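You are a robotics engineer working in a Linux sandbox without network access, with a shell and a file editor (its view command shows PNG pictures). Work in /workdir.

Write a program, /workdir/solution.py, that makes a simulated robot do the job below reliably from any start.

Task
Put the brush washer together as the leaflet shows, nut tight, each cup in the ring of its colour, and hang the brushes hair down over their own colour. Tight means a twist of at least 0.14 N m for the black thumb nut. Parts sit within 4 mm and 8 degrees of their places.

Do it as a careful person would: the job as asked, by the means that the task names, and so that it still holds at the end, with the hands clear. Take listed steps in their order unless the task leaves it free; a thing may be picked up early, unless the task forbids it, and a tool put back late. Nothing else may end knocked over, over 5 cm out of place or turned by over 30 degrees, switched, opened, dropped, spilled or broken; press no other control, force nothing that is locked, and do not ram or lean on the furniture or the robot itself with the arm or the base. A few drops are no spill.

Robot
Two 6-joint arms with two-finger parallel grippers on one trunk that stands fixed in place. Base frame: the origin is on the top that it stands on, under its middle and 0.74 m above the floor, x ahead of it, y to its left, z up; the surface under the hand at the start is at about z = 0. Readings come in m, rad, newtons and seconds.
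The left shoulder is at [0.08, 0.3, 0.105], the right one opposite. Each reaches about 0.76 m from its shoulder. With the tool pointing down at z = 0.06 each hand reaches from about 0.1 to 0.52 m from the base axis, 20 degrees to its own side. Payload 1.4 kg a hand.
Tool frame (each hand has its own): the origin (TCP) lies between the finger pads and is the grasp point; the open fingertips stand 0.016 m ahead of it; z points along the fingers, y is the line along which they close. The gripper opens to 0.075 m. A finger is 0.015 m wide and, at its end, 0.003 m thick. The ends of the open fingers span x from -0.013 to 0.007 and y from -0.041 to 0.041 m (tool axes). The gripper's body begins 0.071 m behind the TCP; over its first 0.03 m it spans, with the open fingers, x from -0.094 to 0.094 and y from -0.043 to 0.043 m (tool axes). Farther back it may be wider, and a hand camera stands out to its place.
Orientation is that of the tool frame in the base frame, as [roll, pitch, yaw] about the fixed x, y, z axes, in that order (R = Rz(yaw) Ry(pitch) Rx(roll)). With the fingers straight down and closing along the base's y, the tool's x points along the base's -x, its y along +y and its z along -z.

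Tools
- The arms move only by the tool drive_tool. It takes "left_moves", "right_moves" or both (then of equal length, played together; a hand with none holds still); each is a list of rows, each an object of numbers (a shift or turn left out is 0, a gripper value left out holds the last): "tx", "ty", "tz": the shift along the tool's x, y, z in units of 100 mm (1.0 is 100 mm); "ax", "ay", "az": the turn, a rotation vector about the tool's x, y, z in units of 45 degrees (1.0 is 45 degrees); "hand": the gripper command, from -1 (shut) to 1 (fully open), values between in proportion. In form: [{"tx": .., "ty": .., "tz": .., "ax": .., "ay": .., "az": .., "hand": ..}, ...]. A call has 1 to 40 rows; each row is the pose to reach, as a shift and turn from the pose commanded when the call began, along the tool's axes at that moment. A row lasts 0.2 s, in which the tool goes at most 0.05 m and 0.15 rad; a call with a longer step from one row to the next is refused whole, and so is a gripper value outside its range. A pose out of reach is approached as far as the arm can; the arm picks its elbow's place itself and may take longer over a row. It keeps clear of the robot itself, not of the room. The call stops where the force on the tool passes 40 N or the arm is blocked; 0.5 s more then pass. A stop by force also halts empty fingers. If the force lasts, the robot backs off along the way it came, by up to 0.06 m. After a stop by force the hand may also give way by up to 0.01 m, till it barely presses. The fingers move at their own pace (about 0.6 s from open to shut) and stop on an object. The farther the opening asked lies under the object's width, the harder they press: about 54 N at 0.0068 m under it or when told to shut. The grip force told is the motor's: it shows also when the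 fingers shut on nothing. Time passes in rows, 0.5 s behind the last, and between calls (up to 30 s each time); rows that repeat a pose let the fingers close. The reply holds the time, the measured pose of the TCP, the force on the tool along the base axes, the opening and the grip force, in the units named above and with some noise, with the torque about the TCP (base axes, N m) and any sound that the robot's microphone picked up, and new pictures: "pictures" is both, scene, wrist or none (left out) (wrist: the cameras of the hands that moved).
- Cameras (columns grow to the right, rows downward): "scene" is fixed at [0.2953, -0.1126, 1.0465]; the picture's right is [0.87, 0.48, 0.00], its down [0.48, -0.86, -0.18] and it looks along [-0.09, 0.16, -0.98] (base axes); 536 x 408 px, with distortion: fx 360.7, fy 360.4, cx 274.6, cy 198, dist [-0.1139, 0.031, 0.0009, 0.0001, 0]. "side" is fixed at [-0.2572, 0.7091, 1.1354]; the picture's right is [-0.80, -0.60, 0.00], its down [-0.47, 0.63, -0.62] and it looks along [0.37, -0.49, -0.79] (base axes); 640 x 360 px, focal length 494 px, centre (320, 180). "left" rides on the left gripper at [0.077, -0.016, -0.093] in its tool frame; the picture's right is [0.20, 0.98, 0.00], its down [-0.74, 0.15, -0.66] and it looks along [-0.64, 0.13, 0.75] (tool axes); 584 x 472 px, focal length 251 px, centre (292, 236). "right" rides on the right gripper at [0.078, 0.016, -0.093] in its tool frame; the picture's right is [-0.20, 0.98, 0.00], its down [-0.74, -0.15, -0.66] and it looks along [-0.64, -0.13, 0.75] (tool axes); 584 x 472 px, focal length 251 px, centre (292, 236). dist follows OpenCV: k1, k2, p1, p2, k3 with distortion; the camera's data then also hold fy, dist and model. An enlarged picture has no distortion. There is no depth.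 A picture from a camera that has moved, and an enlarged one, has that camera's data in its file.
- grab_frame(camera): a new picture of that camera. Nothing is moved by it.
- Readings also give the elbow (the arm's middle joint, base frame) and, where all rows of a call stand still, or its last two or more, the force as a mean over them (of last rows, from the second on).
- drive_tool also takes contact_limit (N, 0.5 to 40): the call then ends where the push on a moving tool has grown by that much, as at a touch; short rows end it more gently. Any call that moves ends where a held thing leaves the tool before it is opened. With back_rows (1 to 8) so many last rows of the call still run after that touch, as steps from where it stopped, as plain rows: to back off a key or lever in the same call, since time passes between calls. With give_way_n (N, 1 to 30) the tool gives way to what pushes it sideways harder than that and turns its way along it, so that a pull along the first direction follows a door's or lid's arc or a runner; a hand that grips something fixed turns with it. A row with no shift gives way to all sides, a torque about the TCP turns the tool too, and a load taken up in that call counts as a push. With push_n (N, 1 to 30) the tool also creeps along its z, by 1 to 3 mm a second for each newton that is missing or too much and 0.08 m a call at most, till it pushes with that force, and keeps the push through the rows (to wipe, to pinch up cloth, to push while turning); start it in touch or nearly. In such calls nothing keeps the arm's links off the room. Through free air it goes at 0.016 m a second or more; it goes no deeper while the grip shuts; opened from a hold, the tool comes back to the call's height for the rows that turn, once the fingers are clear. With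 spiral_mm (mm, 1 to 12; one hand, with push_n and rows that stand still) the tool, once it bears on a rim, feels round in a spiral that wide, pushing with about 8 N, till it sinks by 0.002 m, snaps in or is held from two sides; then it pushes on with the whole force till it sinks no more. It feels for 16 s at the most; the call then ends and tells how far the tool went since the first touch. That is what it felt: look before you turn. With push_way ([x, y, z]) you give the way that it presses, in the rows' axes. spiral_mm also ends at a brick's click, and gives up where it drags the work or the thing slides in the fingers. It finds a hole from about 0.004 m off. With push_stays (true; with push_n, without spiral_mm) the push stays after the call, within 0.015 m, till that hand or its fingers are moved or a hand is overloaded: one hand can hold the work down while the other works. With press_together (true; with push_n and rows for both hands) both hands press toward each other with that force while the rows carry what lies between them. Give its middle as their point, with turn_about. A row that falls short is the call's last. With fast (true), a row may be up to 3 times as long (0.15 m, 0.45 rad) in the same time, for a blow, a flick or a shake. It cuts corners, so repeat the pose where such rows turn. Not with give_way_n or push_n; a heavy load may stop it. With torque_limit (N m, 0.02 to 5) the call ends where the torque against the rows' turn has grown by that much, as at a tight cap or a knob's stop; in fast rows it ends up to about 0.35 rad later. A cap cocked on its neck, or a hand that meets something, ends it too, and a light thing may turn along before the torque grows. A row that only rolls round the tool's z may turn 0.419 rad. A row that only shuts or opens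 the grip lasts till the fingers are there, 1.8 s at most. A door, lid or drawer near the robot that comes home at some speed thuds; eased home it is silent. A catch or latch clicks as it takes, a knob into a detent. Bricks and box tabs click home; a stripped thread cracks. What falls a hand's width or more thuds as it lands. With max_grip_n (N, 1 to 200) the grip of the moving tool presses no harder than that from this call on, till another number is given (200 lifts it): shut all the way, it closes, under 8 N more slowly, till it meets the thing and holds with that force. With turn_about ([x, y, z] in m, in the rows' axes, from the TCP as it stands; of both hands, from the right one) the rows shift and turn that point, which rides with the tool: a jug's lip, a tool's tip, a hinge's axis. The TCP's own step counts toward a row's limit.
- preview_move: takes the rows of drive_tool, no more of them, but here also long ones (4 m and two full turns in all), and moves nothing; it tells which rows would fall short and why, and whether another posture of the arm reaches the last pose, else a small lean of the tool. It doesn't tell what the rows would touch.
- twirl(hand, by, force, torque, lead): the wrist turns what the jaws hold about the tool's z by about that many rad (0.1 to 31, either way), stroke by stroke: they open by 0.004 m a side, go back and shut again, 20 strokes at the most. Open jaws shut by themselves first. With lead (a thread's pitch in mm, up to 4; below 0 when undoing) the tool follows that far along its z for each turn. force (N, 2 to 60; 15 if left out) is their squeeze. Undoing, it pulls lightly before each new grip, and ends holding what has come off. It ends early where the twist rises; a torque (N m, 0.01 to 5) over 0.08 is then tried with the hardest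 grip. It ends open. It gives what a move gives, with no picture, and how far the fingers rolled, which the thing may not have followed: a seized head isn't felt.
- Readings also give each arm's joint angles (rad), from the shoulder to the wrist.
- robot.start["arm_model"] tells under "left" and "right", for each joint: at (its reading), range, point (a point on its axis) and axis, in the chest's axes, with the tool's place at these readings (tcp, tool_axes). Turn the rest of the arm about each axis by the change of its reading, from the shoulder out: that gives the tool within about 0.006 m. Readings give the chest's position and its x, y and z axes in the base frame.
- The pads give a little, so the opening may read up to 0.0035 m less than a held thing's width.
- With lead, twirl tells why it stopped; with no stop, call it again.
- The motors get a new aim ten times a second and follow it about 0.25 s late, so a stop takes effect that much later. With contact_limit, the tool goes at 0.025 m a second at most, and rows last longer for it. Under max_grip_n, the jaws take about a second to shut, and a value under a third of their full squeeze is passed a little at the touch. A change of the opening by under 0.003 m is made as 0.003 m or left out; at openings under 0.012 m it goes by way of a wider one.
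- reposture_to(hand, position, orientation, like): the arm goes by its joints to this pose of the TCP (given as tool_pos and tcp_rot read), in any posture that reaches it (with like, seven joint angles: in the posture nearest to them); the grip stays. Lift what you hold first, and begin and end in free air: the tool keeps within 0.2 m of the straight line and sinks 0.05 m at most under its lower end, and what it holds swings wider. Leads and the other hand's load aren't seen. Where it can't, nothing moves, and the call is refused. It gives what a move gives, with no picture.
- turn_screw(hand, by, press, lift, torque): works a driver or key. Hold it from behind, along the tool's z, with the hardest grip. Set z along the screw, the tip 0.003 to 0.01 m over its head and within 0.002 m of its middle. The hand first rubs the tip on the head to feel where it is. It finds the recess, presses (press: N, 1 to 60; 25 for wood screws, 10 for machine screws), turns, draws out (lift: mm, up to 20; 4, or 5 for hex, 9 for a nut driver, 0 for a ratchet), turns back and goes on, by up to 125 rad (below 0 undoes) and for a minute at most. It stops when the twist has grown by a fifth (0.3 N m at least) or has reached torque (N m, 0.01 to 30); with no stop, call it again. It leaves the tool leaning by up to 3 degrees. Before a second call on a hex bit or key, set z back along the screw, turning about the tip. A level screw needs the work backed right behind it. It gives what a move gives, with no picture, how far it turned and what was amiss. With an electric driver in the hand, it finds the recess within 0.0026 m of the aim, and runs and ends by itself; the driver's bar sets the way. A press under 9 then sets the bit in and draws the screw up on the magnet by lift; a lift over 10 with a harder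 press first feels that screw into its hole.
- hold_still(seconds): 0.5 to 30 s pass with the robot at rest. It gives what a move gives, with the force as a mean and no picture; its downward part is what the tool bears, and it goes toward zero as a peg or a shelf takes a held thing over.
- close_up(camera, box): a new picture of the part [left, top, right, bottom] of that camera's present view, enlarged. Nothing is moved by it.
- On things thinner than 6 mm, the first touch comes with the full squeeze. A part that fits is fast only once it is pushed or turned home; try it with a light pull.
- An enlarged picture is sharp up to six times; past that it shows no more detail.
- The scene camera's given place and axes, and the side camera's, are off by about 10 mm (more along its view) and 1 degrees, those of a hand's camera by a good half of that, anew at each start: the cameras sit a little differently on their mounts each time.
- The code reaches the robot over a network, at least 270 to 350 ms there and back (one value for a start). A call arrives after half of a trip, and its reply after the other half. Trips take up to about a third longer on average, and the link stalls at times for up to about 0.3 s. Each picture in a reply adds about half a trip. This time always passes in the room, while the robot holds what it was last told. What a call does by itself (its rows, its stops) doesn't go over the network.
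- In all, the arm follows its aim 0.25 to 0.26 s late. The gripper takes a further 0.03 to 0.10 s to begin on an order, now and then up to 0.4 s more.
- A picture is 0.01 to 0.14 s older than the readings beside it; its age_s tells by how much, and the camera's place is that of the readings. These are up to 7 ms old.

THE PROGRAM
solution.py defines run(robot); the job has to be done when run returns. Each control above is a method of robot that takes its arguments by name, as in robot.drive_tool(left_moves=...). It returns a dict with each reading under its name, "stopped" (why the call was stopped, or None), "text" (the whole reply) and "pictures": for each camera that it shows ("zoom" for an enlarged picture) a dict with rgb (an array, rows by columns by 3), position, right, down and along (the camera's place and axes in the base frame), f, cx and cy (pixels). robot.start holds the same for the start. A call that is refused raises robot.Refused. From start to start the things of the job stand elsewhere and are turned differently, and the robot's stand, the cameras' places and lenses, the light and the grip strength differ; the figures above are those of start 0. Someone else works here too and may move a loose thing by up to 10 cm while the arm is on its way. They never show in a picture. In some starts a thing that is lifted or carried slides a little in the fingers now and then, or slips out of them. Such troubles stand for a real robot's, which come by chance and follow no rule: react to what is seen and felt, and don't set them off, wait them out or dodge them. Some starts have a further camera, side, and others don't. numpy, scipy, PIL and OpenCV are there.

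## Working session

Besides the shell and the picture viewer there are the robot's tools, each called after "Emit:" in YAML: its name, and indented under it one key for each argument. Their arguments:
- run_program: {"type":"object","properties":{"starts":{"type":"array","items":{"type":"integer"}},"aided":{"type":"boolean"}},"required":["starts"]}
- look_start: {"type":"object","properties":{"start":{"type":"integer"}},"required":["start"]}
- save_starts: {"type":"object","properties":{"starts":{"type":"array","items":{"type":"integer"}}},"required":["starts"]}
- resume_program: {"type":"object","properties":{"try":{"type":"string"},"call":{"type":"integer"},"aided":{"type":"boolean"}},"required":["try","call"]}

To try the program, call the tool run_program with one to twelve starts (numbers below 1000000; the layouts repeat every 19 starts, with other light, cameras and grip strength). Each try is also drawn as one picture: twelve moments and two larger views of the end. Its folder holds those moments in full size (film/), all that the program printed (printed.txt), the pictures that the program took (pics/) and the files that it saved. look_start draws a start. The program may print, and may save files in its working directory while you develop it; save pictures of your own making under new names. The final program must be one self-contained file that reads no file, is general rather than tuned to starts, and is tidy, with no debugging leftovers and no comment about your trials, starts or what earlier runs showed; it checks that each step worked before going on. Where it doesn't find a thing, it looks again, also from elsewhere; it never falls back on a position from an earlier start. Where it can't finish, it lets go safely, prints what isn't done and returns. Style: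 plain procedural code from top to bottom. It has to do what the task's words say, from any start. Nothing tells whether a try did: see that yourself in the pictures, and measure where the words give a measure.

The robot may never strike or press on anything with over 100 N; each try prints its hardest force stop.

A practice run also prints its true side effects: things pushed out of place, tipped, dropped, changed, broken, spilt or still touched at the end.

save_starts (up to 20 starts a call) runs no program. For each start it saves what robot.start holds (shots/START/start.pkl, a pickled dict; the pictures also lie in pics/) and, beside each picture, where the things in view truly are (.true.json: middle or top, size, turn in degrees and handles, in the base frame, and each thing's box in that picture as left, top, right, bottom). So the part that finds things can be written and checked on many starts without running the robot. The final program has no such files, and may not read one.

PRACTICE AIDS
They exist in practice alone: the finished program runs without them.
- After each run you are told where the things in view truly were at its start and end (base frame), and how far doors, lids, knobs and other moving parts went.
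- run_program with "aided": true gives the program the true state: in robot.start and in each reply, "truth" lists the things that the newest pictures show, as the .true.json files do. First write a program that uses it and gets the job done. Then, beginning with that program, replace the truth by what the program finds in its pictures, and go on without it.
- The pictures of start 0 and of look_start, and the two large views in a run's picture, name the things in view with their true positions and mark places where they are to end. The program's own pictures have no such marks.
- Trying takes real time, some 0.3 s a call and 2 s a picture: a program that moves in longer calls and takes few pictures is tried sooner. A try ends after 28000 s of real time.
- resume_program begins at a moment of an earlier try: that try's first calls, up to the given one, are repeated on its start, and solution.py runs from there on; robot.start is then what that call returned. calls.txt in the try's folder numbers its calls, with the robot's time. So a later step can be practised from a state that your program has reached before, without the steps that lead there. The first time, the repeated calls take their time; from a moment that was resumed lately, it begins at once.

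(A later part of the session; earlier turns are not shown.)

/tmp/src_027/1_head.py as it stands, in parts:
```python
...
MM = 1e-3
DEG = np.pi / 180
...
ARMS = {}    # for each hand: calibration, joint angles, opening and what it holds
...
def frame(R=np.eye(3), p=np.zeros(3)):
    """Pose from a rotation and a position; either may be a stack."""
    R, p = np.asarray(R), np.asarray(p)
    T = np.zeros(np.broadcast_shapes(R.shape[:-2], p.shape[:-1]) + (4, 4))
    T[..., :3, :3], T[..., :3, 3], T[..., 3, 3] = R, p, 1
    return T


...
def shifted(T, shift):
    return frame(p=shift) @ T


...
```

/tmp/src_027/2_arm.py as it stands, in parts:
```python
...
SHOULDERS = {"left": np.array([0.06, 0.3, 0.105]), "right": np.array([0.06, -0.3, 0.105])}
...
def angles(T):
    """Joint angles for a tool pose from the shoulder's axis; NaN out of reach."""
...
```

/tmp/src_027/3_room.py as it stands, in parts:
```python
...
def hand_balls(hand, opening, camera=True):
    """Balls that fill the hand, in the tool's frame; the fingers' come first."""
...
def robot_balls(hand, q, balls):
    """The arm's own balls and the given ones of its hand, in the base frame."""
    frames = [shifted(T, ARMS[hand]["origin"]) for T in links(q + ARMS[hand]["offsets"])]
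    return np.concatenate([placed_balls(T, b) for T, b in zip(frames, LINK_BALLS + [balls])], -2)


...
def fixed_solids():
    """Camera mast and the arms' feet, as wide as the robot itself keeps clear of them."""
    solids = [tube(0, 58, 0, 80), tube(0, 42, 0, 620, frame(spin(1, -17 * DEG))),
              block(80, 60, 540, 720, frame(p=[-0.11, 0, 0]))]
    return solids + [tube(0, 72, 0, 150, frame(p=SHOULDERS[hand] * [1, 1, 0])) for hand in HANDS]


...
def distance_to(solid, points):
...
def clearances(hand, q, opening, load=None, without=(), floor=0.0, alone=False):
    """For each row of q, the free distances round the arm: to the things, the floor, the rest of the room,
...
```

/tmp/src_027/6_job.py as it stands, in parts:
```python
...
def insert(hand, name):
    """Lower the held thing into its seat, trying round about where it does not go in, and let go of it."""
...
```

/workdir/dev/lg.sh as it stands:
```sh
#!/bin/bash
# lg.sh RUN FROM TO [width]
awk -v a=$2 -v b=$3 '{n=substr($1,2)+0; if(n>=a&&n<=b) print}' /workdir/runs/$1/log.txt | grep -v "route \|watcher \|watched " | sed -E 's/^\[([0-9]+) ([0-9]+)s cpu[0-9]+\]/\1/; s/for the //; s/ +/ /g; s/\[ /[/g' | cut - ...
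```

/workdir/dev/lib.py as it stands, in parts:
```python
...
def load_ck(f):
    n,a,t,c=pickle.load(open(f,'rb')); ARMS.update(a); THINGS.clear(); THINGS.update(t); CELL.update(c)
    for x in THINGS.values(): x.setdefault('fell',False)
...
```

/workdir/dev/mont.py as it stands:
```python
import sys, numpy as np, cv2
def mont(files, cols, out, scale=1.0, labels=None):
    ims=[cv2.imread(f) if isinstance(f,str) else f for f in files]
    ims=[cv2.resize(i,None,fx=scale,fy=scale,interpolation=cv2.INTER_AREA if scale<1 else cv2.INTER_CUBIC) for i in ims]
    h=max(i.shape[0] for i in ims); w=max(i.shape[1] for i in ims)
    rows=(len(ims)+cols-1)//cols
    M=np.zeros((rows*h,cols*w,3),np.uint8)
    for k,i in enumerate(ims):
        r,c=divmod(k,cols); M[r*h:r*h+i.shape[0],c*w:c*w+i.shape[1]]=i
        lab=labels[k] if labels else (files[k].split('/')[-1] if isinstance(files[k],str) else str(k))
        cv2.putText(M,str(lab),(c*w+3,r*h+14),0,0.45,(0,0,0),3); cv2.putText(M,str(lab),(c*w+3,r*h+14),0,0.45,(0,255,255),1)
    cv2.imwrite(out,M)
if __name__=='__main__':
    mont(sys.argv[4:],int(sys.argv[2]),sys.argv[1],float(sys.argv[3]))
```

```bash
cd /workdir; cat src/4b_sight.py src/4c_find.py
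```

```text
# ---------------------------------------------------------------- pictures

def camera_pose(picture):
    axes = np.array([picture["right"], picture["down"], picture["along"]]).T
    return frame(Rotation.from_matrix(axes).as_matrix(), picture["position"])


def lens_of(picture):
    return dict(size=np.array(picture["rgb"].shape[1::-1]), f=picture["f"], centre=np.array([picture["cx"], picture["cy"]]))


def view_of(picture, pose, own_hand=None):
    """A picture made ready for fitting, with the balls of the arms that stand in it."""
    balls = [placed_balls(tool_pose(hand), hand_balls(hand, ARMS[hand]["width"], camera=False))
             if hand == own_hand else robot_balls(hand, ARMS[hand]["q"], hand_balls(hand, ARMS[hand]["width"]))
             for hand in HANDS]
    return dict(lens_of(picture), image=cv2.GaussianBlur(picture["rgb"].astype(np.float32), (0, 0), 0.8),
                pose=pose, balls=np.vstack(balls), slopes={})


def project(view, points):
    local = (points - view["pose"][:3, 3]) @ view["pose"][:3, :3]
    return view["centre"] + view["f"] * local[..., :2] / local[..., 2:].clip(0.01)


def in_picture(view, pixels, border=6):
    return ((pixels > border) & (pixels < view["size"] - border)).all(-1)


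def enlarged(camera, pose, point, zoom):
    """Close-up of the part of the camera's picture round a point."""
    lens = CELL["lenses"][camera]
    size = lens["size"]
    corner = np.clip(project(dict(lens, pose=pose), point) - size / zoom / 2, 0, size - size / zoom)
    box = [*corner.tolist(), *(corner + size / zoom).tolist()]
    return CELL["robot"].close_up(camera=camera, box=box)["pictures"]["zoom"]


def hand_view(hand, point=None, zoom=1.6):
    """A new picture of the hand's camera: all of it, or enlarged round a point."""
    arm = ARMS[hand]
    if point is None:
        picture = CELL["robot"].grab_frame(camera=hand)["pictures"][hand]
    else:
        picture = enlarged(hand, tool_pose(hand) @ arm["mount"], point, zoom)
    arm["q"] = angles(shifted(camera_pose(picture) @ np.linalg.inv(MOUNTS[hand]), -SHOULDERS[hand]))
    return view_of(picture, tool_pose(hand) @ arm["mount"], hand)


def framed_view(hand, points, most=5):
    """A new picture of the hand's camera, enlarged as far as all these points stay in it."""
    lens = dict(CELL["lenses"][hand], pose=tool_pose(hand) @ ARMS[hand]["mount"])
    pixels = project(lens, points).clip(0, lens["size"])
    low, high = pixels.min(0), pixels.max(0)
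    ray = np.r_[((low + high) / 2 - lens["centre"]) / lens["f"], 1]
    return hand_view(hand, carry(lens["pose"], ray), np.clip((lens["size"] / (1.25 * (high - low) + 20)).min(), 1.1, most))


def scene_view(point=None):
    """A new picture of the scene camera: enlarged round a point, or all of it pieced together."""
    if point is not None:
        return view_of(enlarged("scene", CELL["scene"], point, 3), CELL["scene"])
    lens = CELL["lenses"]["scene"]
    size, (cx, cy) = lens["size"], 3 * lens["centre"]
    whole = dict(rgb=np.zeros((*(size[::-1] * 3), 3), np.float32), f=2.8 * lens["f"], cx=cx, cy=cy)
    for corner in grid_of(*np.outer(size, [0.32, 0, 0.64])):
        box = [*corner.tolist(), *(corner + 0.36 * size).tolist()]
        tile = CELL["robot"].close_up(camera="scene", box=box)["pictures"]["zoom"]
        scale = whole["f"] / tile["f"]
        shift = [whole[c] - 0.5 - scale * (tile[c] - 0.5) for c in ("cx", "cy")]
        layer = cv2.warpAffine(np.dstack([tile["rgb"], np.ones(size[::-1])]).astype(np.float32),
                               np.c_[scale * np.eye(2), shift], tuple(3 * size))
        covered, filled = layer[..., 3] > 0.999, whole["rgb"].any(2)
        both = covered & filled
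        gain = np.median((whole["rgb"][both] + 1) / (layer[both, :3] + 1), 0) if both.any() else 1
        whole["rgb"][covered & ~filled] = gain * layer[covered & ~filled, :3]
    return view_of(whole, CELL["scene"])


def across_edges(view, points):
    """Pixels of the edge points, and the picture's directions across the edges, out of the thing."""
    pixels = project(view, points[:, :3])
    along, out = (project(view, points[:, :3] + 1e-6 * points[:, k:k + 3]) - pixels for k in (3, 6))
    normals = along[:, ::-1] * [1, -1] / (length(along)[:, None] + 1e-15)
    return pixels, normals * np.where(np.einsum("ij,ij->i", normals, out) < 0, -1, 1)[:, None]


def contrast(steps, shades):
    """How much the colour steps from outside to inside look like the expected ones."""
    return np.where(shades.any(-1), np.einsum("...c,...c->...", steps, shades), 0.45 * length(steps))


def scan(view, thing, trials, grain, keep=3, accept=lambda pose: True):
    """The poses whose outlines suit the picture best. trials: pairs of a pose and shifts for it."""
    trials = [(turn, shifts) for turn, shifts in trials if len(shifts)]
    if not trials:
        return []
    distance = length(trials[0][0][:3, 3] + trials[0][1].mean(0) - view["pose"][:3, 3])
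    blur = float(np.round(np.clip(0.6 * grain * view["f"] / distance, 1, 8)))
    if blur not in view["slopes"]:
        smooth = cv2.GaussianBlur(np.log(view["image"] + 30), (0, 0), blur)
        slopes = np.stack(np.gradient(smooth, axis=(1, 0)), 2) * -2.5 * blur
        slopes[[0, -1]] = slopes[:, [0, -1]] = 0
        view["slopes"][blur] = slopes
    slopes, limit = view["slopes"][blur], view["size"] - 1
    found = []
    for turn, shifts in trials:
        cells = np.floor((shifts - shifts.min(0)) / max(0.1, distance / 5)) @ [1, 100, 0]
        for cell in np.unique(cells):
            best = shifts[cells == cell]
            middle = best.mean(0)
            points = outline(view, thing, shifted(turn, middle))
            normals = across_edges(view, points)[1]
            for part in (slice(0, None, max(1, len(points) // 22)), slice(None)):
                places = points[part, :3] + (best - middle)[:, None]
                column, row = np.moveaxis(project(view, places).clip(0, limit).astype(int), -1, 0)
                steps = (slopes[row, column] * normals[part, :, None]).sum(2)
                scores = np.tanh(contrast(steps, points[part, 9:]) / 0.12).mean(1)
                order = np.argsort(-scores)[:max(40, len(best) // 25)]
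                best, scores = best[order], scores[order]
            found += [(score, shifted(turn, shift)) for score, shift in zip(scores[:25], best)]
    poses = []
    for _, pose in sorted(found, key=lambda item: -item[0])[:1000]:
        if all(length(gap(pose, other) * [1, 1, 1, 0.04, 0.04, 0.04]) > 0.015 for other in poses) and accept(pose):
            poses.append(pose)
        if len(poses) == keep:
            break
    return poses


def nearest_edges(view, points, reach):
    """For each edge point: its pixel, the way across, how far off the picture's edge lies, and its strength."""
    pixels, normals = across_edges(view, points)
    offsets = np.arange(-reach - 1.5, reach + 1.6, 0.5)
    tracks = (pixels[:, None] + offsets[:, None] * normals[:, None] - 0.5).astype(np.float32)
    aside = (normals[:, None, ::-1] * [1.3, -1.3]).astype(np.float32)
    colours = sum(cv2.remap(view["image"], tracks + k * aside, None, cv2.INTER_LINEAR, borderMode=cv2.BORDER_REPLICATE)
                  for k in (-1, 0, 1)) / 3
    steps = (colours[:, :-4] - colours[:, 4:]) / (colours.mean(1, keepdims=True) + 30)
    strength = contrast(steps, points[:, None, 9:])
    before, at, after, offsets = strength[:, :-2], strength[:, 1:-1], strength[:, 2:], offsets[3:-3]
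    peaks = np.where((at >= before) & (at > after), np.tanh(at / 0.25), -1)
    pick = np.arange(len(points)), (peaks * (1 - 0.5 * (offsets / reach) ** 2)).argmax(1)
    bend = np.minimum(before[pick] - 2 * at[pick] + after[pick], -1e-6)
    off = offsets[pick[1]] + (0.25 * (before[pick] - after[pick]) / bend).clip(-0.5, 0.5)
    return pixels, normals, off, np.where(peaks[pick] > 0, at[pick], 0)


def fit(sights, pose, spread, pivot=None, solids=(), reach=3.0):
    """Move the pose until the outlines lie on the pictures' edges.

    sights: (view, thing) pairs. spread: how far the pose may be off, in mm and degrees, along and
    about the pivot's axes. Returns the pose and the share of the edge points that were met.
    """
    pivot = frame(p=pose[:3, 3]) if pivot is None else pivot
    held, x = np.linalg.inv(pivot) @ pose, np.zeros(6)
    # The seventh unknown is by how many pixels blur and glare make the thing look fatter.
    stiffness = np.diag(1 / np.r_[np.multiply(spread, [MM] * 3 + [DEG] * 3) + 1e-7, 0.7] ** 2)
    for step, share in enumerate((1, 1, 0.7, 0.5, 0.35, 0.25, 0, 0, 0)):
        moved = pivot @ nudge(x)
        if step in (0, 3, 6):
            shown, total = [], 0
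            for view, thing in sights:
                points = outline(view, thing, moved @ held)
                total += len(points)
                points = points[in_picture(view, project(view, points[:, :3]))
                                & ~hidden(points[:, :3], view["pose"][:3, 3], solids, view["balls"])]
                shown.append((view, points, np.linalg.inv(moved)))
            shown = [item for item in shown if len(item[1]) >= 10]
            if not shown:
                return pose, 0.0
        slopes, offs, weights, met = [], [], [], []
        for view, points, back in shown:
            D = moved @ back
            points = np.c_[carry(D, points[:, :3]), points[:, 3:6] @ D[:3, :3].T, points[:, 6:9] @ D[:3, :3].T, points[:, 9:]]
            scale = view["f"] * MM / np.median(length(points[:, :3] - view["pose"][:3, 3]))
            pixels, normals, off, strength = nearest_edges(view, points, max(2.0, 0.8 * scale, share * reach * scale))
            trials = [carry(pivot @ nudge(x + d) @ np.linalg.inv(moved), points[:, :3]) for d in 1e-5 * np.eye(6)]
            slopes.append(np.c_[np.einsum("knd,nd->nk", project(view, np.array(trials)) - pixels, normals) / 1e-5,
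                                points[:, 9:].any(1)])
            offs.append(off)
            weights.append(np.c_[np.tanh(strength / 0.1), 0 * off + max(0.6, 0.3 * scale, 0.4 * share * reach * scale)])
            met.append((strength > 0.035) & (np.abs(off) < max(1.3, 0.65 * scale)))
        slopes, offs, (trust, noise) = np.vstack(slopes), np.concatenate(offs), np.vstack(weights).T
        change = np.zeros(7)
        for _ in range(3):
            weight = 0.3 * trust / (noise ** 2 + (offs - slopes @ change) ** 2)
            change = np.linalg.solve(slopes.T * weight @ slopes + stiffness,
                                     slopes.T @ (weight * offs) - stiffness[:, :6] @ x)
        x = x + change[:6]
    met = np.concatenate(met)
    return pivot @ nudge(x) @ held, met.sum() / max(len(met), 0.25 * total, 16)


# ---------------------------------------------------------------- finding things

# core: height of the thing's middle on its axis; stances: slopes of that axis, in degrees from the
# vertical, at which it rests on the table, the usual one first; headings: the turns to try; marks,
# shade, by: spots on it and how they stand out from the table; beside: darker spots next to it.
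LOOKS = {
    "base": dict(core=12, stances=[0], headings=np.arange(0, 360, 10),
                 marks=[[-76, 0, 12], [38, 66, 12], [38, -66, 12], [-55, 0, 12]], shade="white", by=0.1),
    "cup": dict(core=22, stances=[0, 90, 180], headings=[0], marks=[[0, 0, 45]], shade="white", by=0.0),
    "grid": dict(core=7, stances=[0, 109], headings=[0], marks=[[0, 0, 7]], shade="dark", by=0.08),
    "nut": dict(core=11, stances=[0, 180, 90, 43], headings=[0], marks=[[0, 0, 13]], shade="dark", by=0.08),
    "hanger": dict(core=20, stances=[0], headings=np.arange(0, 120, 6),
                   marks=[[52, 0, 10], [-26, 45, 10], [-26, -45, 10]], shade="white", by=0.12),
    "post": dict(core=55, stances=[90], headings=np.arange(0, 360, 4),
                 marks=[[0, -8, 55], [0, -8, 10], [0, -8, 88]], shade="white", by=0.05,
                 beside=[[15, 0, 55], [-15, 0, 55], [0, 0, -7], [0, 0, 122], [15, 0, 10], [-15, 0, 10]]),
    "brush": dict(core=90, stances=[90], headings=np.arange(0, 360, 5),
                  marks=[[0, 0, 60], [0, 0, 86], [0, 0, 53], [0, 0, 67]], shade=None, by=0.2),
}
RACK = 0.022  # height of a brush's axis in the rack
SPINE = np.outer(np.arange(0, 171, 5) * MM, UP)  # points on a brush's axis
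GOOD_FITS = {"base": 0.5, "cup": 0.55, "grid": 0.62, "nut": 0.7, "hanger": 0.6, "post": 0.45, "brush": 0.62}


def core_of(kind, pose):
    return pose[..., :3, 3] + LOOKS[kind]["core"] * MM * pose[..., :3, 2]


def onto_table(kind, poses):
    """The shifts that set the thing on the table, with its middle over the origin."""
    return -core_of(kind, poses) * [1, 1, 0] - lowest_point(kind, poses)[..., None] * UP


def resting_poses(kind, stance):
    """The thing at rest over the origin, turned every way."""
    headings = LOOKS[kind]["headings"]
    if stance % 180 and len(headings) == 1:
        headings = np.arange(0, 360, 12)
    poses = frame(spin(2, np.multiply(headings, DEG)) @ spin(1, stance * DEG) @ spin(2, -90 * DEG))
    return shifted(poses, onto_table(kind, poses))


def stance_of(kind, pose):
    return min(LOOKS[kind]["stances"], key=lambda stance: abs(stance * DEG - np.arccos(pose[2, 2].clip(-1, 1))))


def is_lying(pose):
    return abs(pose[2, 2]) < 0.95


def turned_about(pose, point, angle):
    """The pose turned about the vertical through a point."""
    return frame(spin(2, angle), point) @ frame(p=-point) @ pose


def colours_at(view, points):
    pixels = project(view, points)
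    column, row = pixels.clip(0, view["size"] - 1).astype(int).T
    return np.log(view["image"][row, column] + 30)


def has_its_colour(view, thing, pose):
    """Whether a cup or a brush's handle is of the right colour, or the post's shaft evenly grey."""
    kind = thing["kind"]
    if kind not in ("cup", "brush", "post"):
        return True
    if kind != "cup":
        spots = np.outer(np.arange(52, 160, 3) if kind == "brush" else np.arange(10, 90, 3), UP)
    elif (view["pose"][:3, 3] - pose[:3, 3]) @ pose[:3, 2] > 0.055:
        spots = circle(26, 45, "any", 40)[:, :3]
    else:
        spots = circle(12, 12, "any", 20)[:, :3]
    spots = carry(pose, spots * MM)
    spots = spots[in_picture(view, project(view, spots)) & ~hidden(spots, view["pose"][:3, 3], [], view["balls"])]
    if len(spots) < 5:
        return False
    colours = colours_at(view, spots)
    hues = colours @ np.array([SHADES[colour] for colour in COLOURS]).T
    if kind == "post":
        dev_post(np.percentile(np.abs(hues).max(1), 75), np.percentile(length(np.diff(colours, axis=0)), 75))  #DEV
        return np.percentile(np.abs(hues).max(1), 75) < 0.3 and np.percentile(length(np.diff(colours, axis=0)), 75) < 0.2
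    if kind == "brush":
        sideways = 0.01 * unit(np.cross(pose[:3, 2], view["pose"][:3, 3] - pose[:3, 3]))
        if min(np.median(length(colours - colours_at(view, spots + side * sideways))) for side in (-1, 1)) < 0.15:
            return False
    own = COLOURS.index(thing["colour"])
    return np.median(hues[:, own] - np.delete(hues, own, 1).max(1)) > (0 if len(hues) > 20 and kind == "cup" else 0.2)


def ends_like_the_post(view, pose):
    """Whether a lying bar ends where the post does, with the table showing on both sides of the stud."""
    flat = frame(spin(2, heading(pose[:3, 2])), pose[:3, 3])

    def stands_out(along, across):
        spots = grid_of(along, across, [0.0]) * MM
        aside = np.where(spots[:, 1:2] < 0, -1, 1) * [0, 0.022, 0] + spots * [1, 0, 1]
        return np.median(length(colours_at(view, carry(flat, spots)) - colours_at(view, carry(flat, aside))))

    body = stands_out(np.arange(10, 90, 5), [-5, -1, 1, 5])
    ends = max(stands_out([118, 121, 124, 127], [-6.5, 6.5]), stands_out([-13, -11, -9], [-5, -1, 1, 5]))
    return ends < 0.75 * body


def is_taken(name, pose):
    """Whether another thing of its kind is known to be at this pose, or along a part of it."""
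    kind = THINGS[name]["kind"]
    others = [thing["pose"] for other, thing in THINGS.items()
              if other != name and thing["kind"] == kind and thing["pose"] is not None]
    return any(length(core_of(kind, other) - core_of(kind, pose)) < 0.02
               or kind == "brush" and (length(carry(pose, SPINE)[:, None] - carry(other, SPINE)).min(1) < 0.007).sum() > 4
               for other in others)


def search(view, name, trials, grain, spread, guess=None):
    """The thing in this view, going by trial poses and a guess: (share of its outline, pose or None)."""
    thing = THINGS[name]
    kind = thing["kind"]

    def possible(pose):
        from_above = abs(unit(view["pose"][:3, 3] - pose[:3, 3]) @ pose[:3, 2]) < 0.5 and guess is None
        return not is_taken(name, pose) and (kind != "post" or not from_above or ends_like_the_post(view, pose))

    def starts():
        yield from [] if guess is None else [guess]
        nearby = grid_of(np.arange(-6, 7), np.arange(-6, 7), [0]) * grain * 0.6
        twins = sum(other["kind"] == kind for other in THINGS.values())
        for pose in scan(view, thing, trials, grain, 3 + twins, possible):
            yield scan(view, thing, [(pose, nearby)], grain, 1)[0]

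    best = (GOOD_FITS[kind] if guess is None else 0.52, None)
    for start in starts():
        pivot = frame(p=core_of(kind, start))
        pose, share = fit([(view, thing)], start, spread, pivot, solids_round(name), reach=1.5 * grain / MM)
        dev_candidate(view, name, pose, share)  #DEV
        if share > best[0] and possible(pose) and has_its_colour(view, thing, pose):
            best = (share + 0.08 * (start is guess), pose)
        if best[0] > 0.85:
            break
    return best if best[1] is not None else (0, None)


def table_spots(step):
    """Points on the table within reach of the arms."""
    spots = grid_of(np.arange(0.02, 0.69, step), np.arange(-0.45, 0.65, step), [0.0])
    if THINGS["leaflet"]["pose"] is not None:
        x, y, _ = carry(np.linalg.inv(THINGS["leaflet"]["pose"]), spots).T
        spots = spots[(x < 0) | (y > 0.2)]
    return spots[np.minimum(*[length(spots - SHOULDERS[hand]) for hand in HANDS]) < 0.7]


def likely_poses(view, thing, stance, spots):
    """Trials for the thing in this stance, at those of the spots where the picture has its colours."""
    kind, look = thing["kind"], LOOKS[thing["kind"]]
    if kind == "cup" and stance:
        look = dict(marks=[[0, 0, 12]], shade=None, by=0.1)
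    shade = SHADES[look["shade"] or thing["colour"]]
    table = np.median(colours_at(view, spots), 0)
    turns, trials = resting_poses(kind, stance), []
    if kind == "brush" and not thing["fell"]:
        turns = shifted(turns, (RACK - turns[0, 2, 3]) * UP)
    if kind in ("post", "brush"):
        middle = colours_at(view, spots + carry(turns[0], np.array(look["marks"][0]) * MM)) - table
        grey = np.abs(middle @ np.array([SHADES["red"], SHADES["yellow"]]).T - 0.08).max(1) < 0.16
        spots = spots[(middle @ shade > look["by"]) & (grey | bool(thing["colour"]))]
    for turn in turns:
        likely, marks = spots, carry(turn, np.array(look["marks"]) * MM)
        for mark in marks:
            likely = likely[(colours_at(view, likely + mark) - table) @ shade > look["by"]]
        for spot in look.get("beside", []):
            step = colours_at(view, likely + marks[0]) - colours_at(view, likely + carry(turn, np.array(spot) * MM))
            likely = likely[step @ shade > 0.1]
        trials.append((turn, likely))
    return trials


def search_table(view, name, unknown_height=False):
    """Look for the thing wherever the view shows the table; if it fell, in all stances and on other things too."""
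    thing = THINGS[name]
    kind, spots = thing["kind"], table_spots(0.003)
    spots = spots[in_picture(view, project(view, spots))]
    for solid in [] if thing["fell"] else solids_round(name):
        for height in [RACK + 0.004] if kind == "brush" else [0.004, 0.022]:
            spots = spots[distance_to(solid, spots + height * UP) > 0.003]
    if not len(spots):
        return None
    found = []
    for stance in LOOKS[kind]["stances"][:None if thing["fell"] else 1]:
        height = 30 if unknown_height else 10 if thing["fell"] else 3 if stance else 0
        oriented = stance % 180 > 0 or len(LOOKS[kind]["headings"]) > 1
        found.append(search(view, name, likely_poses(view, thing, stance, spots), 0.003, [6, 6, height, 0.3, 0.3, 6 * oriented]))
    pose = max(found, key=lambda item: item[0])[1]
    if pose is not None and (thing["fell"] or kind == "brush" and CELL["rack"]):
        return come_to_rest(view, name, pose)
    return pose


def come_to_rest(view, name, pose):
    """The pose moved along the line of sight until the thing lies on the table, or on what is under it."""
    kind = THINGS[name]["kind"]
    core = core_of(kind, pose)
    if kind == "brush" and any(distance_to(solid, core[None] * [1, 1, 0]) < 0.025 and solid[0][:3, 0] @ pose[:3, 2] > 0.99
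                               for solid in CELL["rack"]):
        return along_sight(view, pose, core, RACK)
    poses = np.array([along_sight(view, pose, core, core[2] - lowest_point(kind, pose) + rise)
                      for rise in np.arange(0, 0.15, 0.002)])
    return poses[np.argmax(room_of(name, poses) > -0.004)]


def along_sight(view, pose, point, height):
    """The pose moved along the line of sight until this point of it is at that height."""
    sight = point - view["pose"][:3, 3]
    return shifted(pose, sight * (height - point[2]) / sight[2])


def search_near(view, name, loose=False):
    """Look for the thing where it should be. loose: the camera's place is known only roughly."""
    thing = THINGS[name]
    kind, pose = thing["kind"], thing["pose"]
    oriented = is_lying(pose) or len(LOOKS[kind]["headings"]) > 1
    steps = np.arange(-0.02, 0.0201, 0.002)
    shifts = grid_of(steps, steps, [-0.008, 0.0, 0.008])
    trials = [(turned_about(pose, core_of(kind, pose), turn * DEG), shifts) for turn in ([0, -4, 4] if oriented else [0])]
    lean = 5 if thing["fell"] else 1 if loose or is_lying(pose) else 0.3
    found = [search(view, name, trials, 0.002, [6, 6, 5, lean, lean, 5 * oriented], pose)]
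    for stance in LOOKS[kind]["stances"] if thing["fell"] else []:
        place = core_of(kind, pose) * [1, 1, 0] + lowest_point(kind, pose) * UP
        trials = [(shifted(turn, place), shifts[1::3]) for turn in resting_poses(kind, stance)]
        found.append(search(view, name, trials, 0.002, [6, 6, 5, lean, lean, 8]))
    return max(found, key=lambda item: item[0])[1]


def find_leaflet(view):
    shifts = grid_of(np.arange(0.4, 0.68, 0.007), np.arange(-0.2, 0.3, 0.007), [0.0])
    trials = [(frame(spin(2, turn * DEG)), shifts) for turn in range(-12, 13, 3)]
    fits = [fit([(view, THINGS["leaflet"])], start, [8, 8, 3, 1, 3, 3], reach=10)
            for start in scan(view, THINGS["leaflet"], trials, 0.008)]
    pose, share = max(fits, key=lambda item: item[1])
    dev_candidate(view, "leaflet", pose, share)  #DEV
    return pose if share > 0.4 else None


def note_pose(name, pose):
    """Remember where a thing is; what is seated on the base goes along with it."""
    if name == "base" and THINGS[name]["pose"] is not None:
        change = pose @ np.linalg.inv(THINGS[name]["pose"])
        for thing in THINGS.values():
            if thing["seated"]:
                thing["pose"] = change @ thing["pose"]
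    THINGS[name]["pose"] = pose


def level(pose, height=0.0):
    return frame(spin(2, heading(pose[:3, 0])), [*pose[:2, 3], height])


def note_area():
    found = [body_of(thing["kind"], thing["pose"])[:, :2] for name, thing in THINGS.items()
             if thing["pose"] is not None and name != "leaflet"]
    if found:
        CELL["area"] = ConvexHull(np.vstack(found)).equations


def note_rack():
    """The rack is known from the brushes that lie in it."""
    for thing in THINGS.values():
        if thing["kind"] == "brush" and thing["pose"] is not None:
            tip = frame(spin(2, heading(thing["pose"][:3, 2])), thing["pose"][:3, 3] * [1, 1, 0])
            CELL["rack"] += [block(half, 16, 0, top, tip @ frame(p=[x * MM, 0, 0]))
                             for x, half, top in ((85, 40, 5), (57, 4, 22), (114, 4, 22))]
```

```bash
cd /workdir; ls runs | tail -14; R=$(ls runs | grep 027_start9); dev/lg.sh $R 55 80 220; grep -n -A22 "^67 " runs/$R/replies.txt | cut -c1-330
```

```text
026_start6
026_start7
027_start12
027_start13
027_start14
027_start15
027_start16
027_start17
027_start18
027_start22
027_start23
027_start24
027_start8
027_start9
55 held blue cup 1 0.95 [-1.1 0.1 0.8 0. 0.9 -0. ] rel[-6. 2.2 -0.5] tilt1 mytilt 0.05
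55 MARK holding blue cup
57 stop right stopped in row 23 (right hand): the held thing left the tool; the commanded pose is now the measured one F [0.3 -1.2 -1.1] lag [137.2 454.5 -426.4 -1.1 -22.1 -952.4] []
59 SLIP blue cup [268.4 -121.8 97.3]
59 TROUBLE blue cup the blue cup has slipped out of the fingers
59 MARK fit in the blue cup
62 seen base 1.00 moved [0. 0. 0.] [0. -0. -0.] err[-4.8 -1.8 -0. ] tilt0
63 seen blue cup 0.80 moved [0. 0. 0.] [0. 0. 0.] err[-7.8 0.6 0.1] tilt90
65 seen blue cup 0.93 moved [-0.6 -2. 1.1] [-0.7 0.1 -0. ] err[-8.4 -1.4 0.8] tilt90
67 stop right None F [0.3 -0.2 1.6] lag [-3.6 66.9 70.6 -124.1 -8.5 3.5] ["right hand out of reach, approached as far as the arm can: row 4 (row 4: the arm would meet the robot's body; short by 0.007 m and 0.0 rad)"]
68 TROUBLE blue cup the fingers met something on their way down to the blue cup
68 MARK fit in the blue cup
71 seen blue cup 0.93 moved [0.9 -0.5 -0. ] [0.1 0.1 0. ] err[-7.4 -1.9 0.9] tilt90
73 stop right None F [-1.3 0.1 1.5] lag [1. 50.2 73.7 -120.9 -11.7 5.7] ["right hand out of reach, approached as far as the arm can: row 4 (row 4: the arm would meet the robot's body; short by 0.003 m and 0.017 rad)"]
74 TROUBLE blue cup the fingers met something on their way down to the blue cup
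74 MARK fit in the blue cup
77 seen blue cup 0.93 moved [-0.9 0.5 0.2] [-0. -0.2 0. ] err[-8.4 -1.5 1. ] tilt90
79 stop right None F [-0.4 0.3 0.1] lag [-6.9 52.3 74.1 -124.4 -6.6 0.8] ["right hand out of reach, approached as far as the arm can: row 4 (row 4: the arm would meet the robot's body; short by 0.004 m and 0.0 rad)"]
80 TROUBLE blue cup the fingers met something on their way down to the blue cup
80 MARK fit in the blue cup
825:67 drive_tool {'right_moves': 8} 
826- clock: 160.0
827-left_tool_pos: [-0.0259, 0.5978, 0.1769]
828-left_tcp_rot: [-3.135, 0.197, -1.284]
829-left_ft_force: [-0.7, 0.6, 0.7]
830-left_moment: [-0.02, 0.03, 0.05]
831-left_width: 0.0751
832-left_finger_force: 0.0
833-left_joint angles: [-1.855, 0.152, 0.0, 1.44, 1.353, 1.564, 0.002]
834-left_elbow: [0.0431, 0.3579, 0.3661]
835-right_tool_pos: [0.1725, -0.0816, 0.0627]
836-right_tcp_rot: [3.033, 0.88, 2.803]
837-right_ft_force: [0.3, -0.2, 1.6]
838-right_moment: [0.0, 0.03, 0.01]
839-right_width: 0.0748
840-right_finger_force: 0.1
841-right_joint angles: [1.517, -0.023, 0.0, 2.217, 1.121, 2.443, 1.885]
842-right_elbow: [0.0609, -0.286, 0.369]
843-right hand out of reach, approached as far as the arm can: row 4 (row 4: the arm would meet the robot's body; short by 0.007 m and 0.0 rad)
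844-right joints allow a turn about the tool's z of: [0.0, -2.094]
845-chest position: [0.0, 0.0001, 0.1052]
846-chest axes: [[1.0, 0.0, 0.0], [0.0, 1.0, 0.0], [0.0, 0.0, 1.0]]
847-68 drive_tool {'right_moves': 5} 
```

```bash
cd /workdir; cat dev/g9.py; cat dev/lib.py | head -60; grep -h -o "(row [0-9]*: [^;]*;" runs/*/replies.txt | sed -E 's/row [0-9]+//' | sort | uniq -c; nproc
```

```text
from p4 import *
import re
setup(0)
D=pickle.load(open('/workdir/runs/025_start0/guard.pkl','rb')); rows=[]
from collections import Counter
print(Counter(re.sub(r'[-0-9.]+','N',t.split('(')[1].split(';')[0]) if '(' in t else t[:60] for p,t in D))
Q=[];FREE=[]
for path,t in D:
    m=re.search(r"\(row (\d+): the arm would meet the robot's body",t)
    if m and int(m[1])>9: Q.append(path[int(m[1])-1]); FREE+=list(path[7:int(m[1])-1][::-1][:12:2])
    elif 'short' not in t: FREE+=list(path[7:][::-1][:12:2])
Q=np.array(Q); FREE=np.array(FREE); print(len(Q),len(FREE))
def parts(Q):
    hb=hand_balls('left',.075); B=robot_balls('left',Q,hb); S=fixed_solids()[:4]
    G=dict(fore=slice(5,9),wrist=slice(9,12),fing=slice(12,12+2*len(FINGER_BALLS)),palm=slice(-20-4,-8),motor=slice(-8,-5),cam=slice(-5,None))
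    out={}
    for k,s in zip(('foot','mast','head','sh'),S):
        d=distance_to(s,B[...,:3].reshape(-1,3)).reshape(B.shape[:2])-B[...,3]
        for g,sl in G.items(): out[k+'-'+g]=d[:,sl].min(1)
    for g,sl in list(G.items())[1:]: out['upper-'+g]=room_between(B[:,sl],B[:,:5])
    return out,B
if __name__=='__main__':
  P,B=parts(Q); names=list(P); M=np.array([P[n] for n in names]); PF=parts(FREE)[0]
  for k,n in enumerate(names):
    s=M[k][M.argmin(0)==k]/MM
    if len(s): print(n,len(s),np.percentile(s,[0,25,50,75,90,100]).round(),'free min',(PF[n].min()/MM).round())
import json,time,sys,pickle,glob
for f in sorted(glob.glob('/workdir/src/[1-5]*.py')): exec(compile(open(f).read(),f,'exec'))
from mont import mont
np.set_printoptions(precision=2,suppress=True,linewidth=200); cv2.setNumThreads(1)
CAND=[]
def dev_candidate(view,name,pose,share): CAND.append((name,pose,share))
def unpack(v): return dict(v,size=np.array(v['image'].shape[1::-1]),image=v['image'].astype(np.float32),slopes={})
def lying(c,az,half,roll=0): 
    R=spin(2,az)@spin(1,np.pi/2)@spin(2,roll); return frame(R,np.array(c)-half*R[:,2])
def truths(s):
    T=json.load(open(f'/workdir/shots/{s}/pics/000_scene.true.json'))['things']; out={}
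    for cam in ('side','left','right'):
        for t in json.load(open(f'/workdir/shots/{s}/pics/000_{cam}.true.json'))['things']:
            if not any(t['centre']==u['centre'] for u in T): T.append(t)
    for t in T:
        kind=[k for k in ('base','cup','grid','post','hanger','nut','brush') if k in t['name']][0]; c=np.array(t['centre']); y=t['yaw']*DEG
        col=[k for k in COLOURS if k in t['name']]; name=(col[0]+' ' if col else '')+kind
        if kind in('grid','brush'): name+=' %d'%(1+sum(n.startswith(name) for n in out))
        if kind=='post': P=lying(c,y+np.pi,.063,np.pi/2)
        elif kind=='brush': P=lying(c,y-np.pi/2,.085)
        elif kind=='hanger': P=frame(spin(2,y+np.pi/2),np.array(t['handles'][0])*[1,1,0])
        else: P=frame(spin(2,y+np.pi/2),c*[1,1,0])
        out[name]=dict(kind=kind,pose=P,colour=col[0] if col else None)
    return out
def blank():
    THINGS.clear(); CELL.update(rack=[],rng=np.random.default_rng(0))
    for h in HANDS: ARMS[h]=dict(offsets=np.zeros(6),origin=SHOULDERS[h],mount=MOUNTS[h],q=RESTS[h],holds=None,width=.075)
    for n in ['leaflet','base']+[c+' cup' for c in COLOURS]+['grid 1','grid 2','grid 3','hanger']+[f'{c} brush {i}' for c in COLOURS for i in (1,2)]+['post','nut']:
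        w=n.split(); THINGS[n]=dict(kind=[k for k in w if k in SOLIDS][0],colour=w[0] if w[0] in COLOURS else None,pose=None,seated=False,fell=False,failed=[],jams=0)
def draw(view,items,im=None,size=1):
    im=view['image'].clip(0,255).astype(np.uint8)[:,:,::-1].copy() if im is None else im
    for thing,pose in items:
        P=outline(view,thing,pose); u,n,off,st=nearest_edges(view,P,2.5); hid=hidden(P[:,:3],view['pose'][:3,3],[],view['balls'])
        for p,o,s,h in zip(u,off,st,hid):
            if np.abs(p).max()<5000: cv2.circle(im,tuple(np.round((p-.5)*8).astype(int).tolist()),8*size,(255,0,255) if h else (0,255,0) if s>.035 and abs(o)<1.3 else (0,0,255),-1,cv2.LINE_AA,3)
    return im
POST=[]
def dev_post(*a): POST.append(np.round(a,2))
def load_ck(f):
    n,a,t,c=pickle.load(open(f,'rb')); ARMS.update(a); THINGS.clear(); THINGS.update(t); CELL.update(c)
    for x in THINGS.values(): x.setdefault('fell',False)
def load_view(f):
    d=pickle.load(open(f,'rb')); THINGS.clear(); THINGS.update(d['THINGS']); ARMS.update(d['ARMS']); CELL['rack']=d['rack']; d['view']=unpack(d['view'])
    for x in THINGS.values(): x.setdefault('fell',False)
    return d
      3 (: joint 4 at its end (1 is at the shoulder);
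     44 (: the arm would meet the other arm;
     23 (: the arm would meet the robot's body;
2
```

```bash
cd /workdir; cat src/5b_calib.py; cat dev/ed.py
```

```text
# ---------------------------------------------------------------- calibration

def calibrate_camera(hand):
    """Find how the camera sits on the hand from pictures of the fingers."""
    arm, sights = ARMS[hand], []
    for opening in (0.03, WIDEST):
        width = set_fingers(hand, opening)
        view = hand_view(hand, carry(tool_pose(hand), [0, 0, -0.008]), 1.25)
        sights.append((dict(view, pose=MOUNTS[hand], balls=()), dict(kind="fingers", opening=width)))
    steps = np.arange(-0.0165, 0.017, 0.0015)
    starts = [start for view, fingers in sights
              for start in scan(view, fingers, [(np.eye(4), grid_of(steps, steps, steps))], 0.001, keep=2)]
    fits = [fit(sights, start, [8, 8, 8, 0.5, 0.5, 0.5], np.eye(4), reach=2.5) for start in starts]
    seen, share = max(fits, key=lambda item: item[1])
    dev_note("fingers", hand, share, gap(np.eye(4), seen) / ([MM] * 3 + [DEG] * 3), views=sights, pose=seen)  #DEV
    if share < 0.6:
        raise Trouble(f"the {hand} camera does not show the fingers")
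    arm["mount"] = np.linalg.inv(seen) @ MOUNTS[hand]


def view_postures(hand, point, distances, tilts, other_postures=()):
    """Joint angles at which the hand's camera shows the point over the fingers, clear of the other arm."""
    rng = CELL["rng"]
    R = pointing_down(rng.uniform(-np.pi, np.pi, 6000), rng.uniform(*tilts, 6000) * DEG) \
        @ spin(0, rng.uniform(-25, 25, 6000) * DEG)
    ahead = ARMS[hand]["mount"][:3, 3] + np.outer(rng.uniform(*distances, 6000), [-0.36, 0, 0.93])
    q = joints_for(hand, frame(R, point - np.einsum("nij,nj->ni", R, ahead)))
    q = q[(joint_room(q) > 0.1) & (q[:, 2] > STRETCHED) & (np.abs(q[:, 4]) < 1.3) & (np.abs(q[:, 5]) < 1.7)]
    other = other_hand(hand)
    for posture in (ARMS[other]["q"], *other_postures):
        q = q[room_between(rough_balls(hand, q), rough_balls(other, posture)) > 0.05]
    return q[:200][clearances(hand, q[:200], WIDEST, floor=HEADROOM).min(1) > 0.02] if len(q) else q


def viewpoints(hand, point, count, distances=(0.2, 0.3)):
    """Some postures to look at the point from, unlike each other; none if it cannot be seen."""
    q = view_postures(hand, point, distances, (-30, 50))
    chosen = [q[length(q - READY).argmin()]] if len(q) else []
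    while 0 < len(chosen) < count:
        chosen.append(q[length((q[:, None] - chosen) * [2, 2, 2, 1.5, 1, 0.7]).min(1).argmax()])
    ordered = chosen[:1]
    for _ in chosen[1:]:
        ordered.append(min((c for c in chosen if not any(c is d for d in ordered)),
                           key=lambda c: length(c - ordered[-1])))
    return ordered


def solve_arm(hand, sightings, mount):
    """Fit joint offsets, shoulder and camera to the base as seen from several postures. Returns the worst miss."""
    arm, base = ARMS[hand], THINGS["base"]["pose"]
    q, seen = (np.array(column) for column in zip(*sightings))
    spread = np.r_[np.array([0.5, 0.5, 1, 3, 1.5, 2.5]) * DEG, [0.01] * 3, [0.0006] * 3, [0.25 * DEG] * 3,
                   0.04, 0.04, 4 * DEG]
    noise = np.r_[0.0005, 0.0005, 0.0007, [0.25 * DEG] * 3]

    def unpack(x):
        x = x * spread
        return x[:6], SHOULDERS[hand] + x[6:9], mount @ nudge(x[9:15]), base @ nudge([*x[15:17], 0, 0, 0, x[17]])

    def misses(x):
        offsets, origin, camera, pose = unpack(x)
        at_ready = links(READY + offsets)[3][:3, 3] + origin - links(READY)[3][:3, 3] - SHOULDERS[hand]
        return np.r_[(gap(pose, shifted(links(q + offsets)[3], origin) @ camera @ seen) / noise).ravel(),
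                     x, at_ready / 0.004]

    solution = least_squares(misses, np.zeros(len(spread)), max_nfev=30)
    arm["offsets"], arm["origin"], arm["mount"], pose = unpack(solution.x)
    note_pose("base", pose)
    dev_note("solve", hand, len(q), np.abs(solution.fun[:6 * len(q)]).max(), arm["offsets"] / DEG, (arm["origin"] - SHOULDERS[hand]) / MM, solution.x[9:15], pose[:2, 3] / MM)  #DEV
    return np.abs(solution.fun[:6 * len(q)]).max()


def calibrate_arm(hand):
    """Look at the base from several sides to learn where the tool truly is at given readings."""
    arm, base = ARMS[hand], THINGS["base"]
    mount, sightings = arm["mount"], []
    arm.update(offsets=np.zeros(6), origin=SHOULDERS[hand])
    try:
        for q in viewpoints(hand, base["pose"][:3, 3], 5):
            travel(hand, q)
            view = hand_view(hand, base["pose"][:3, 3], 1.3)
            reach = 0.06 if len(sightings) < 2 else 0.03
            steps = np.arange(-reach, reach + 1e-6, 0.004)
            trials = [(turned_about(base["pose"], base["pose"][:3, 3], turn * DEG),
                       grid_of(steps, steps, np.arange(-2, 3) * reach / 4)) for turn in (-6, 0, 6)]
            pose = search(view, "base", trials, 0.004, [15, 15, 15, 5, 5, 5])[1]
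            if pose is None:
                raise Trouble("the base is not where it was")
            pose = fit([(view, base)], pose, [15, 15, 15, 5, 5, 5], reach=2)[0]
            sightings.append((arm["q"], np.linalg.inv(view["pose"]) @ pose))
            if solve_arm(hand, sightings, mount) > 5:
                raise Trouble("the views of the base do not agree")
    except Trouble:
        arm.update(offsets=np.zeros(6), origin=SHOULDERS[hand], mount=mount)
        raise


import glob
def sub(a,b,n=1):
    F=[f for f in sorted(glob.glob('/workdir/src/*.py')) if a in open(f).read()]
    assert len(F)==1,(F,a); s=open(F[0]).read(); assert n==0 or s.count(a)==n,(s.count(a),a); open(F[0],'w').write(s.replace(a,b))
def between(a,b,new):
    """replace from the start of a up to (not including) b"""
    F=[f for f in sorted(glob.glob('/workdir/src/*.py')) if a in open(f).read()]
    assert len(F)==1,(F,a); s=open(F[0]).read(); i=s.index(a); j=s.index(b,i+1) if b else len(s); open(F[0],'w').write(s[:i]+new+s[j:])
def func(name,new):
    F=[f for f in sorted(glob.glob('/workdir/src/*.py')) if f'\ndef {name}(' in open(f).read()]
    assert len(F)==1,(F,name); s=open(F[0]).read(); i=s.index(f'\ndef {name}(')+1; j=s.find('\n\n\n',i); j=len(s) if j<0 else j+3
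    open(F[0],'w').write(s[:i]+(new.strip('\n')+'\n\n\n' if new.strip() else '')+s[j:])
```

```bash
cd /workdir/dev; export OMP_NUM_THREADS=1; timeout 200 python3 g9.py; grep -l "meet the robot's body" ../runs/*/replies.txt; cat > /tmp/a.py <<'E'
import sys; sys.path.insert(0,'/workdir/dev')
from g9 import *
load_ck('/workdir/runs/027_start9/ck0068.pkl')
T=frame(Rotation.from_euler('xyz',[3.033,0.88,2.803]).as_matrix(),[0.1725,-0.0816,0.0627])
q=angles(shifted(T,-SHOULDERS['right'])); print(q)
print(clearances('right',q[None],.075)/MM)
print(ARMS['right']['origin'],ARMS['right']['offsets']/DEG)
ARMS['right'].update(origin=SHOULDERS['right'],offsets=np.zeros(6))
print(clearances('right',q[None],.075)/MM)
B=robot_balls('right',q,hand_balls('right',.075))
d=np.array([distance_to(s,B[:,:3])-B[:,3] for s in fixed_solids()])
for k in np.argsort(d.min(0))[:8]: print(k,len(B),B[k]/MM,d[:,k]/MM)
print(B[:12]/MM)
E
timeout 100 python3 /tmp/a.py
```

```text
Counter({"row N: the arm would meet the robot's body": 280, 'every row is in reach': 49, 'row N: joint N at its end ': 1})
275 1890
foot-wrist 2 [-38. -35. -31. -27. -25. -24.] free min -33.0
foot-fing 15 [-25. -15. -13.  -5.   3.   8.] free min -17.0
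foot-palm 8 [-30. -19. -17. -14. -12. -12.] free min -23.0
foot-motor 1 [-10. -10. -10. -10. -10. -10.] free min -6.0
foot-cam 32 [-27. -14. -10.  -5.  -1.  12.] free min -28.0
mast-wrist 25 [-27. -23. -17. -14. -13.  -7.] free min -18.0
mast-fing 2 [-12. -10.  -8.  -6.  -4.  -4.] free min -4.0
mast-motor 11 [-19. -14. -11.  -9.  -7.  -1.] free min -12.0
mast-cam 16 [-17.  -3.  -1.   3.   4.   9.] free min -21.0
sh-wrist 1 [15. 15. 15. 15. 15. 15.] free min -12.0
sh-fing 38 [-33. -21. -14. -10.  -2.  20.] free min -26.0
sh-palm 6 [-22. -18. -17. -16. -13. -10.] free min -20.0
sh-motor 10 [-36. -30. -26.  -9.  16.  28.] free min -35.0
sh-cam 99 [-37. -20. -14.  -4.   0.  16.] free min -31.0
upper-cam 9 [-20. -13. -10.  -8.  -5.   5.] free min -17.0
../runs/024_start0/replies.txt
../runs/026_start1/replies.txt
../runs/026_start5/replies.txt
../runs/027_start12/replies.txt
../runs/027_start13/replies.txt
../runs/027_start16/replies.txt
../runs/027_start9/replies.txt
Counter({"row N: the arm would meet the robot's body": 280, 'every row is in reach': 49, 'row N: joint N at its end ': 1})
275 1890
[ 1.52 -0.02  2.22  1.12 -0.87  1.88]
[[  5.51  36.34  13.7    8.86 104.47 239.31]]
[ 0.06 -0.3   0.11] [-1.59  0.37  0.97  2.52  0.71  0.25]
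[[  2.27  41.41  11.41  -3.21 106.79 232.93]]
0 136 [  60.99 -281.76  174.98   42.  ] [207.1  218.28 394.69 468.37 -17.02]
135 136 [ 69.41 -35.12  64.41  23.  ] [ -3.21  27.17 462.87 240.25 170.05]
134 136 [ 72.86 -41.25  82.22   9.  ] [ 16.82  51.39 460.2  260.49 178.07]
133 136 [ 76.32 -47.37 100.02   9.  ] [ 28.6   61.67 443.64 266.75 172.16]
1 136 [  60.93 -282.99  224.96   42.  ] [231.12 224.98 354.54 474.46  32.96]
11 136 [ 75.99  -6.57 191.61  44.  ] [ 69.1   42.86 320.15 194.65 181.73]
132 136 [ 79.77 -53.49 117.83   9.  ] [ 44.65  71.98 427.21 273.05 166.3 ]
10 136 [ 75.28 -19.54 233.47  42.  ] [112.74  57.61 282.1  219.58 182.94]
[[  60.99 -281.76  174.98   42.  ]
 [  60.93 -282.99  224.96   42.  ]
 [  60.86 -284.23  274.95   42.  ]
 [  60.79 -285.46  324.93   42.  ]
 [  60.73 -286.55  368.92   42.  ]
 [  64.4  -219.17  394.35   42.  ]
 [  66.61 -178.61  365.2    42.  ]
 [  68.82 -138.04  336.05   42.  ]
 [  71.03  -97.48  306.9    42.  ]
 [  73.47  -52.86  274.84   50.  ]
 [  75.28  -19.54  233.47   42.  ]
 [  75.99   -6.57  191.61   44.  ]]
```

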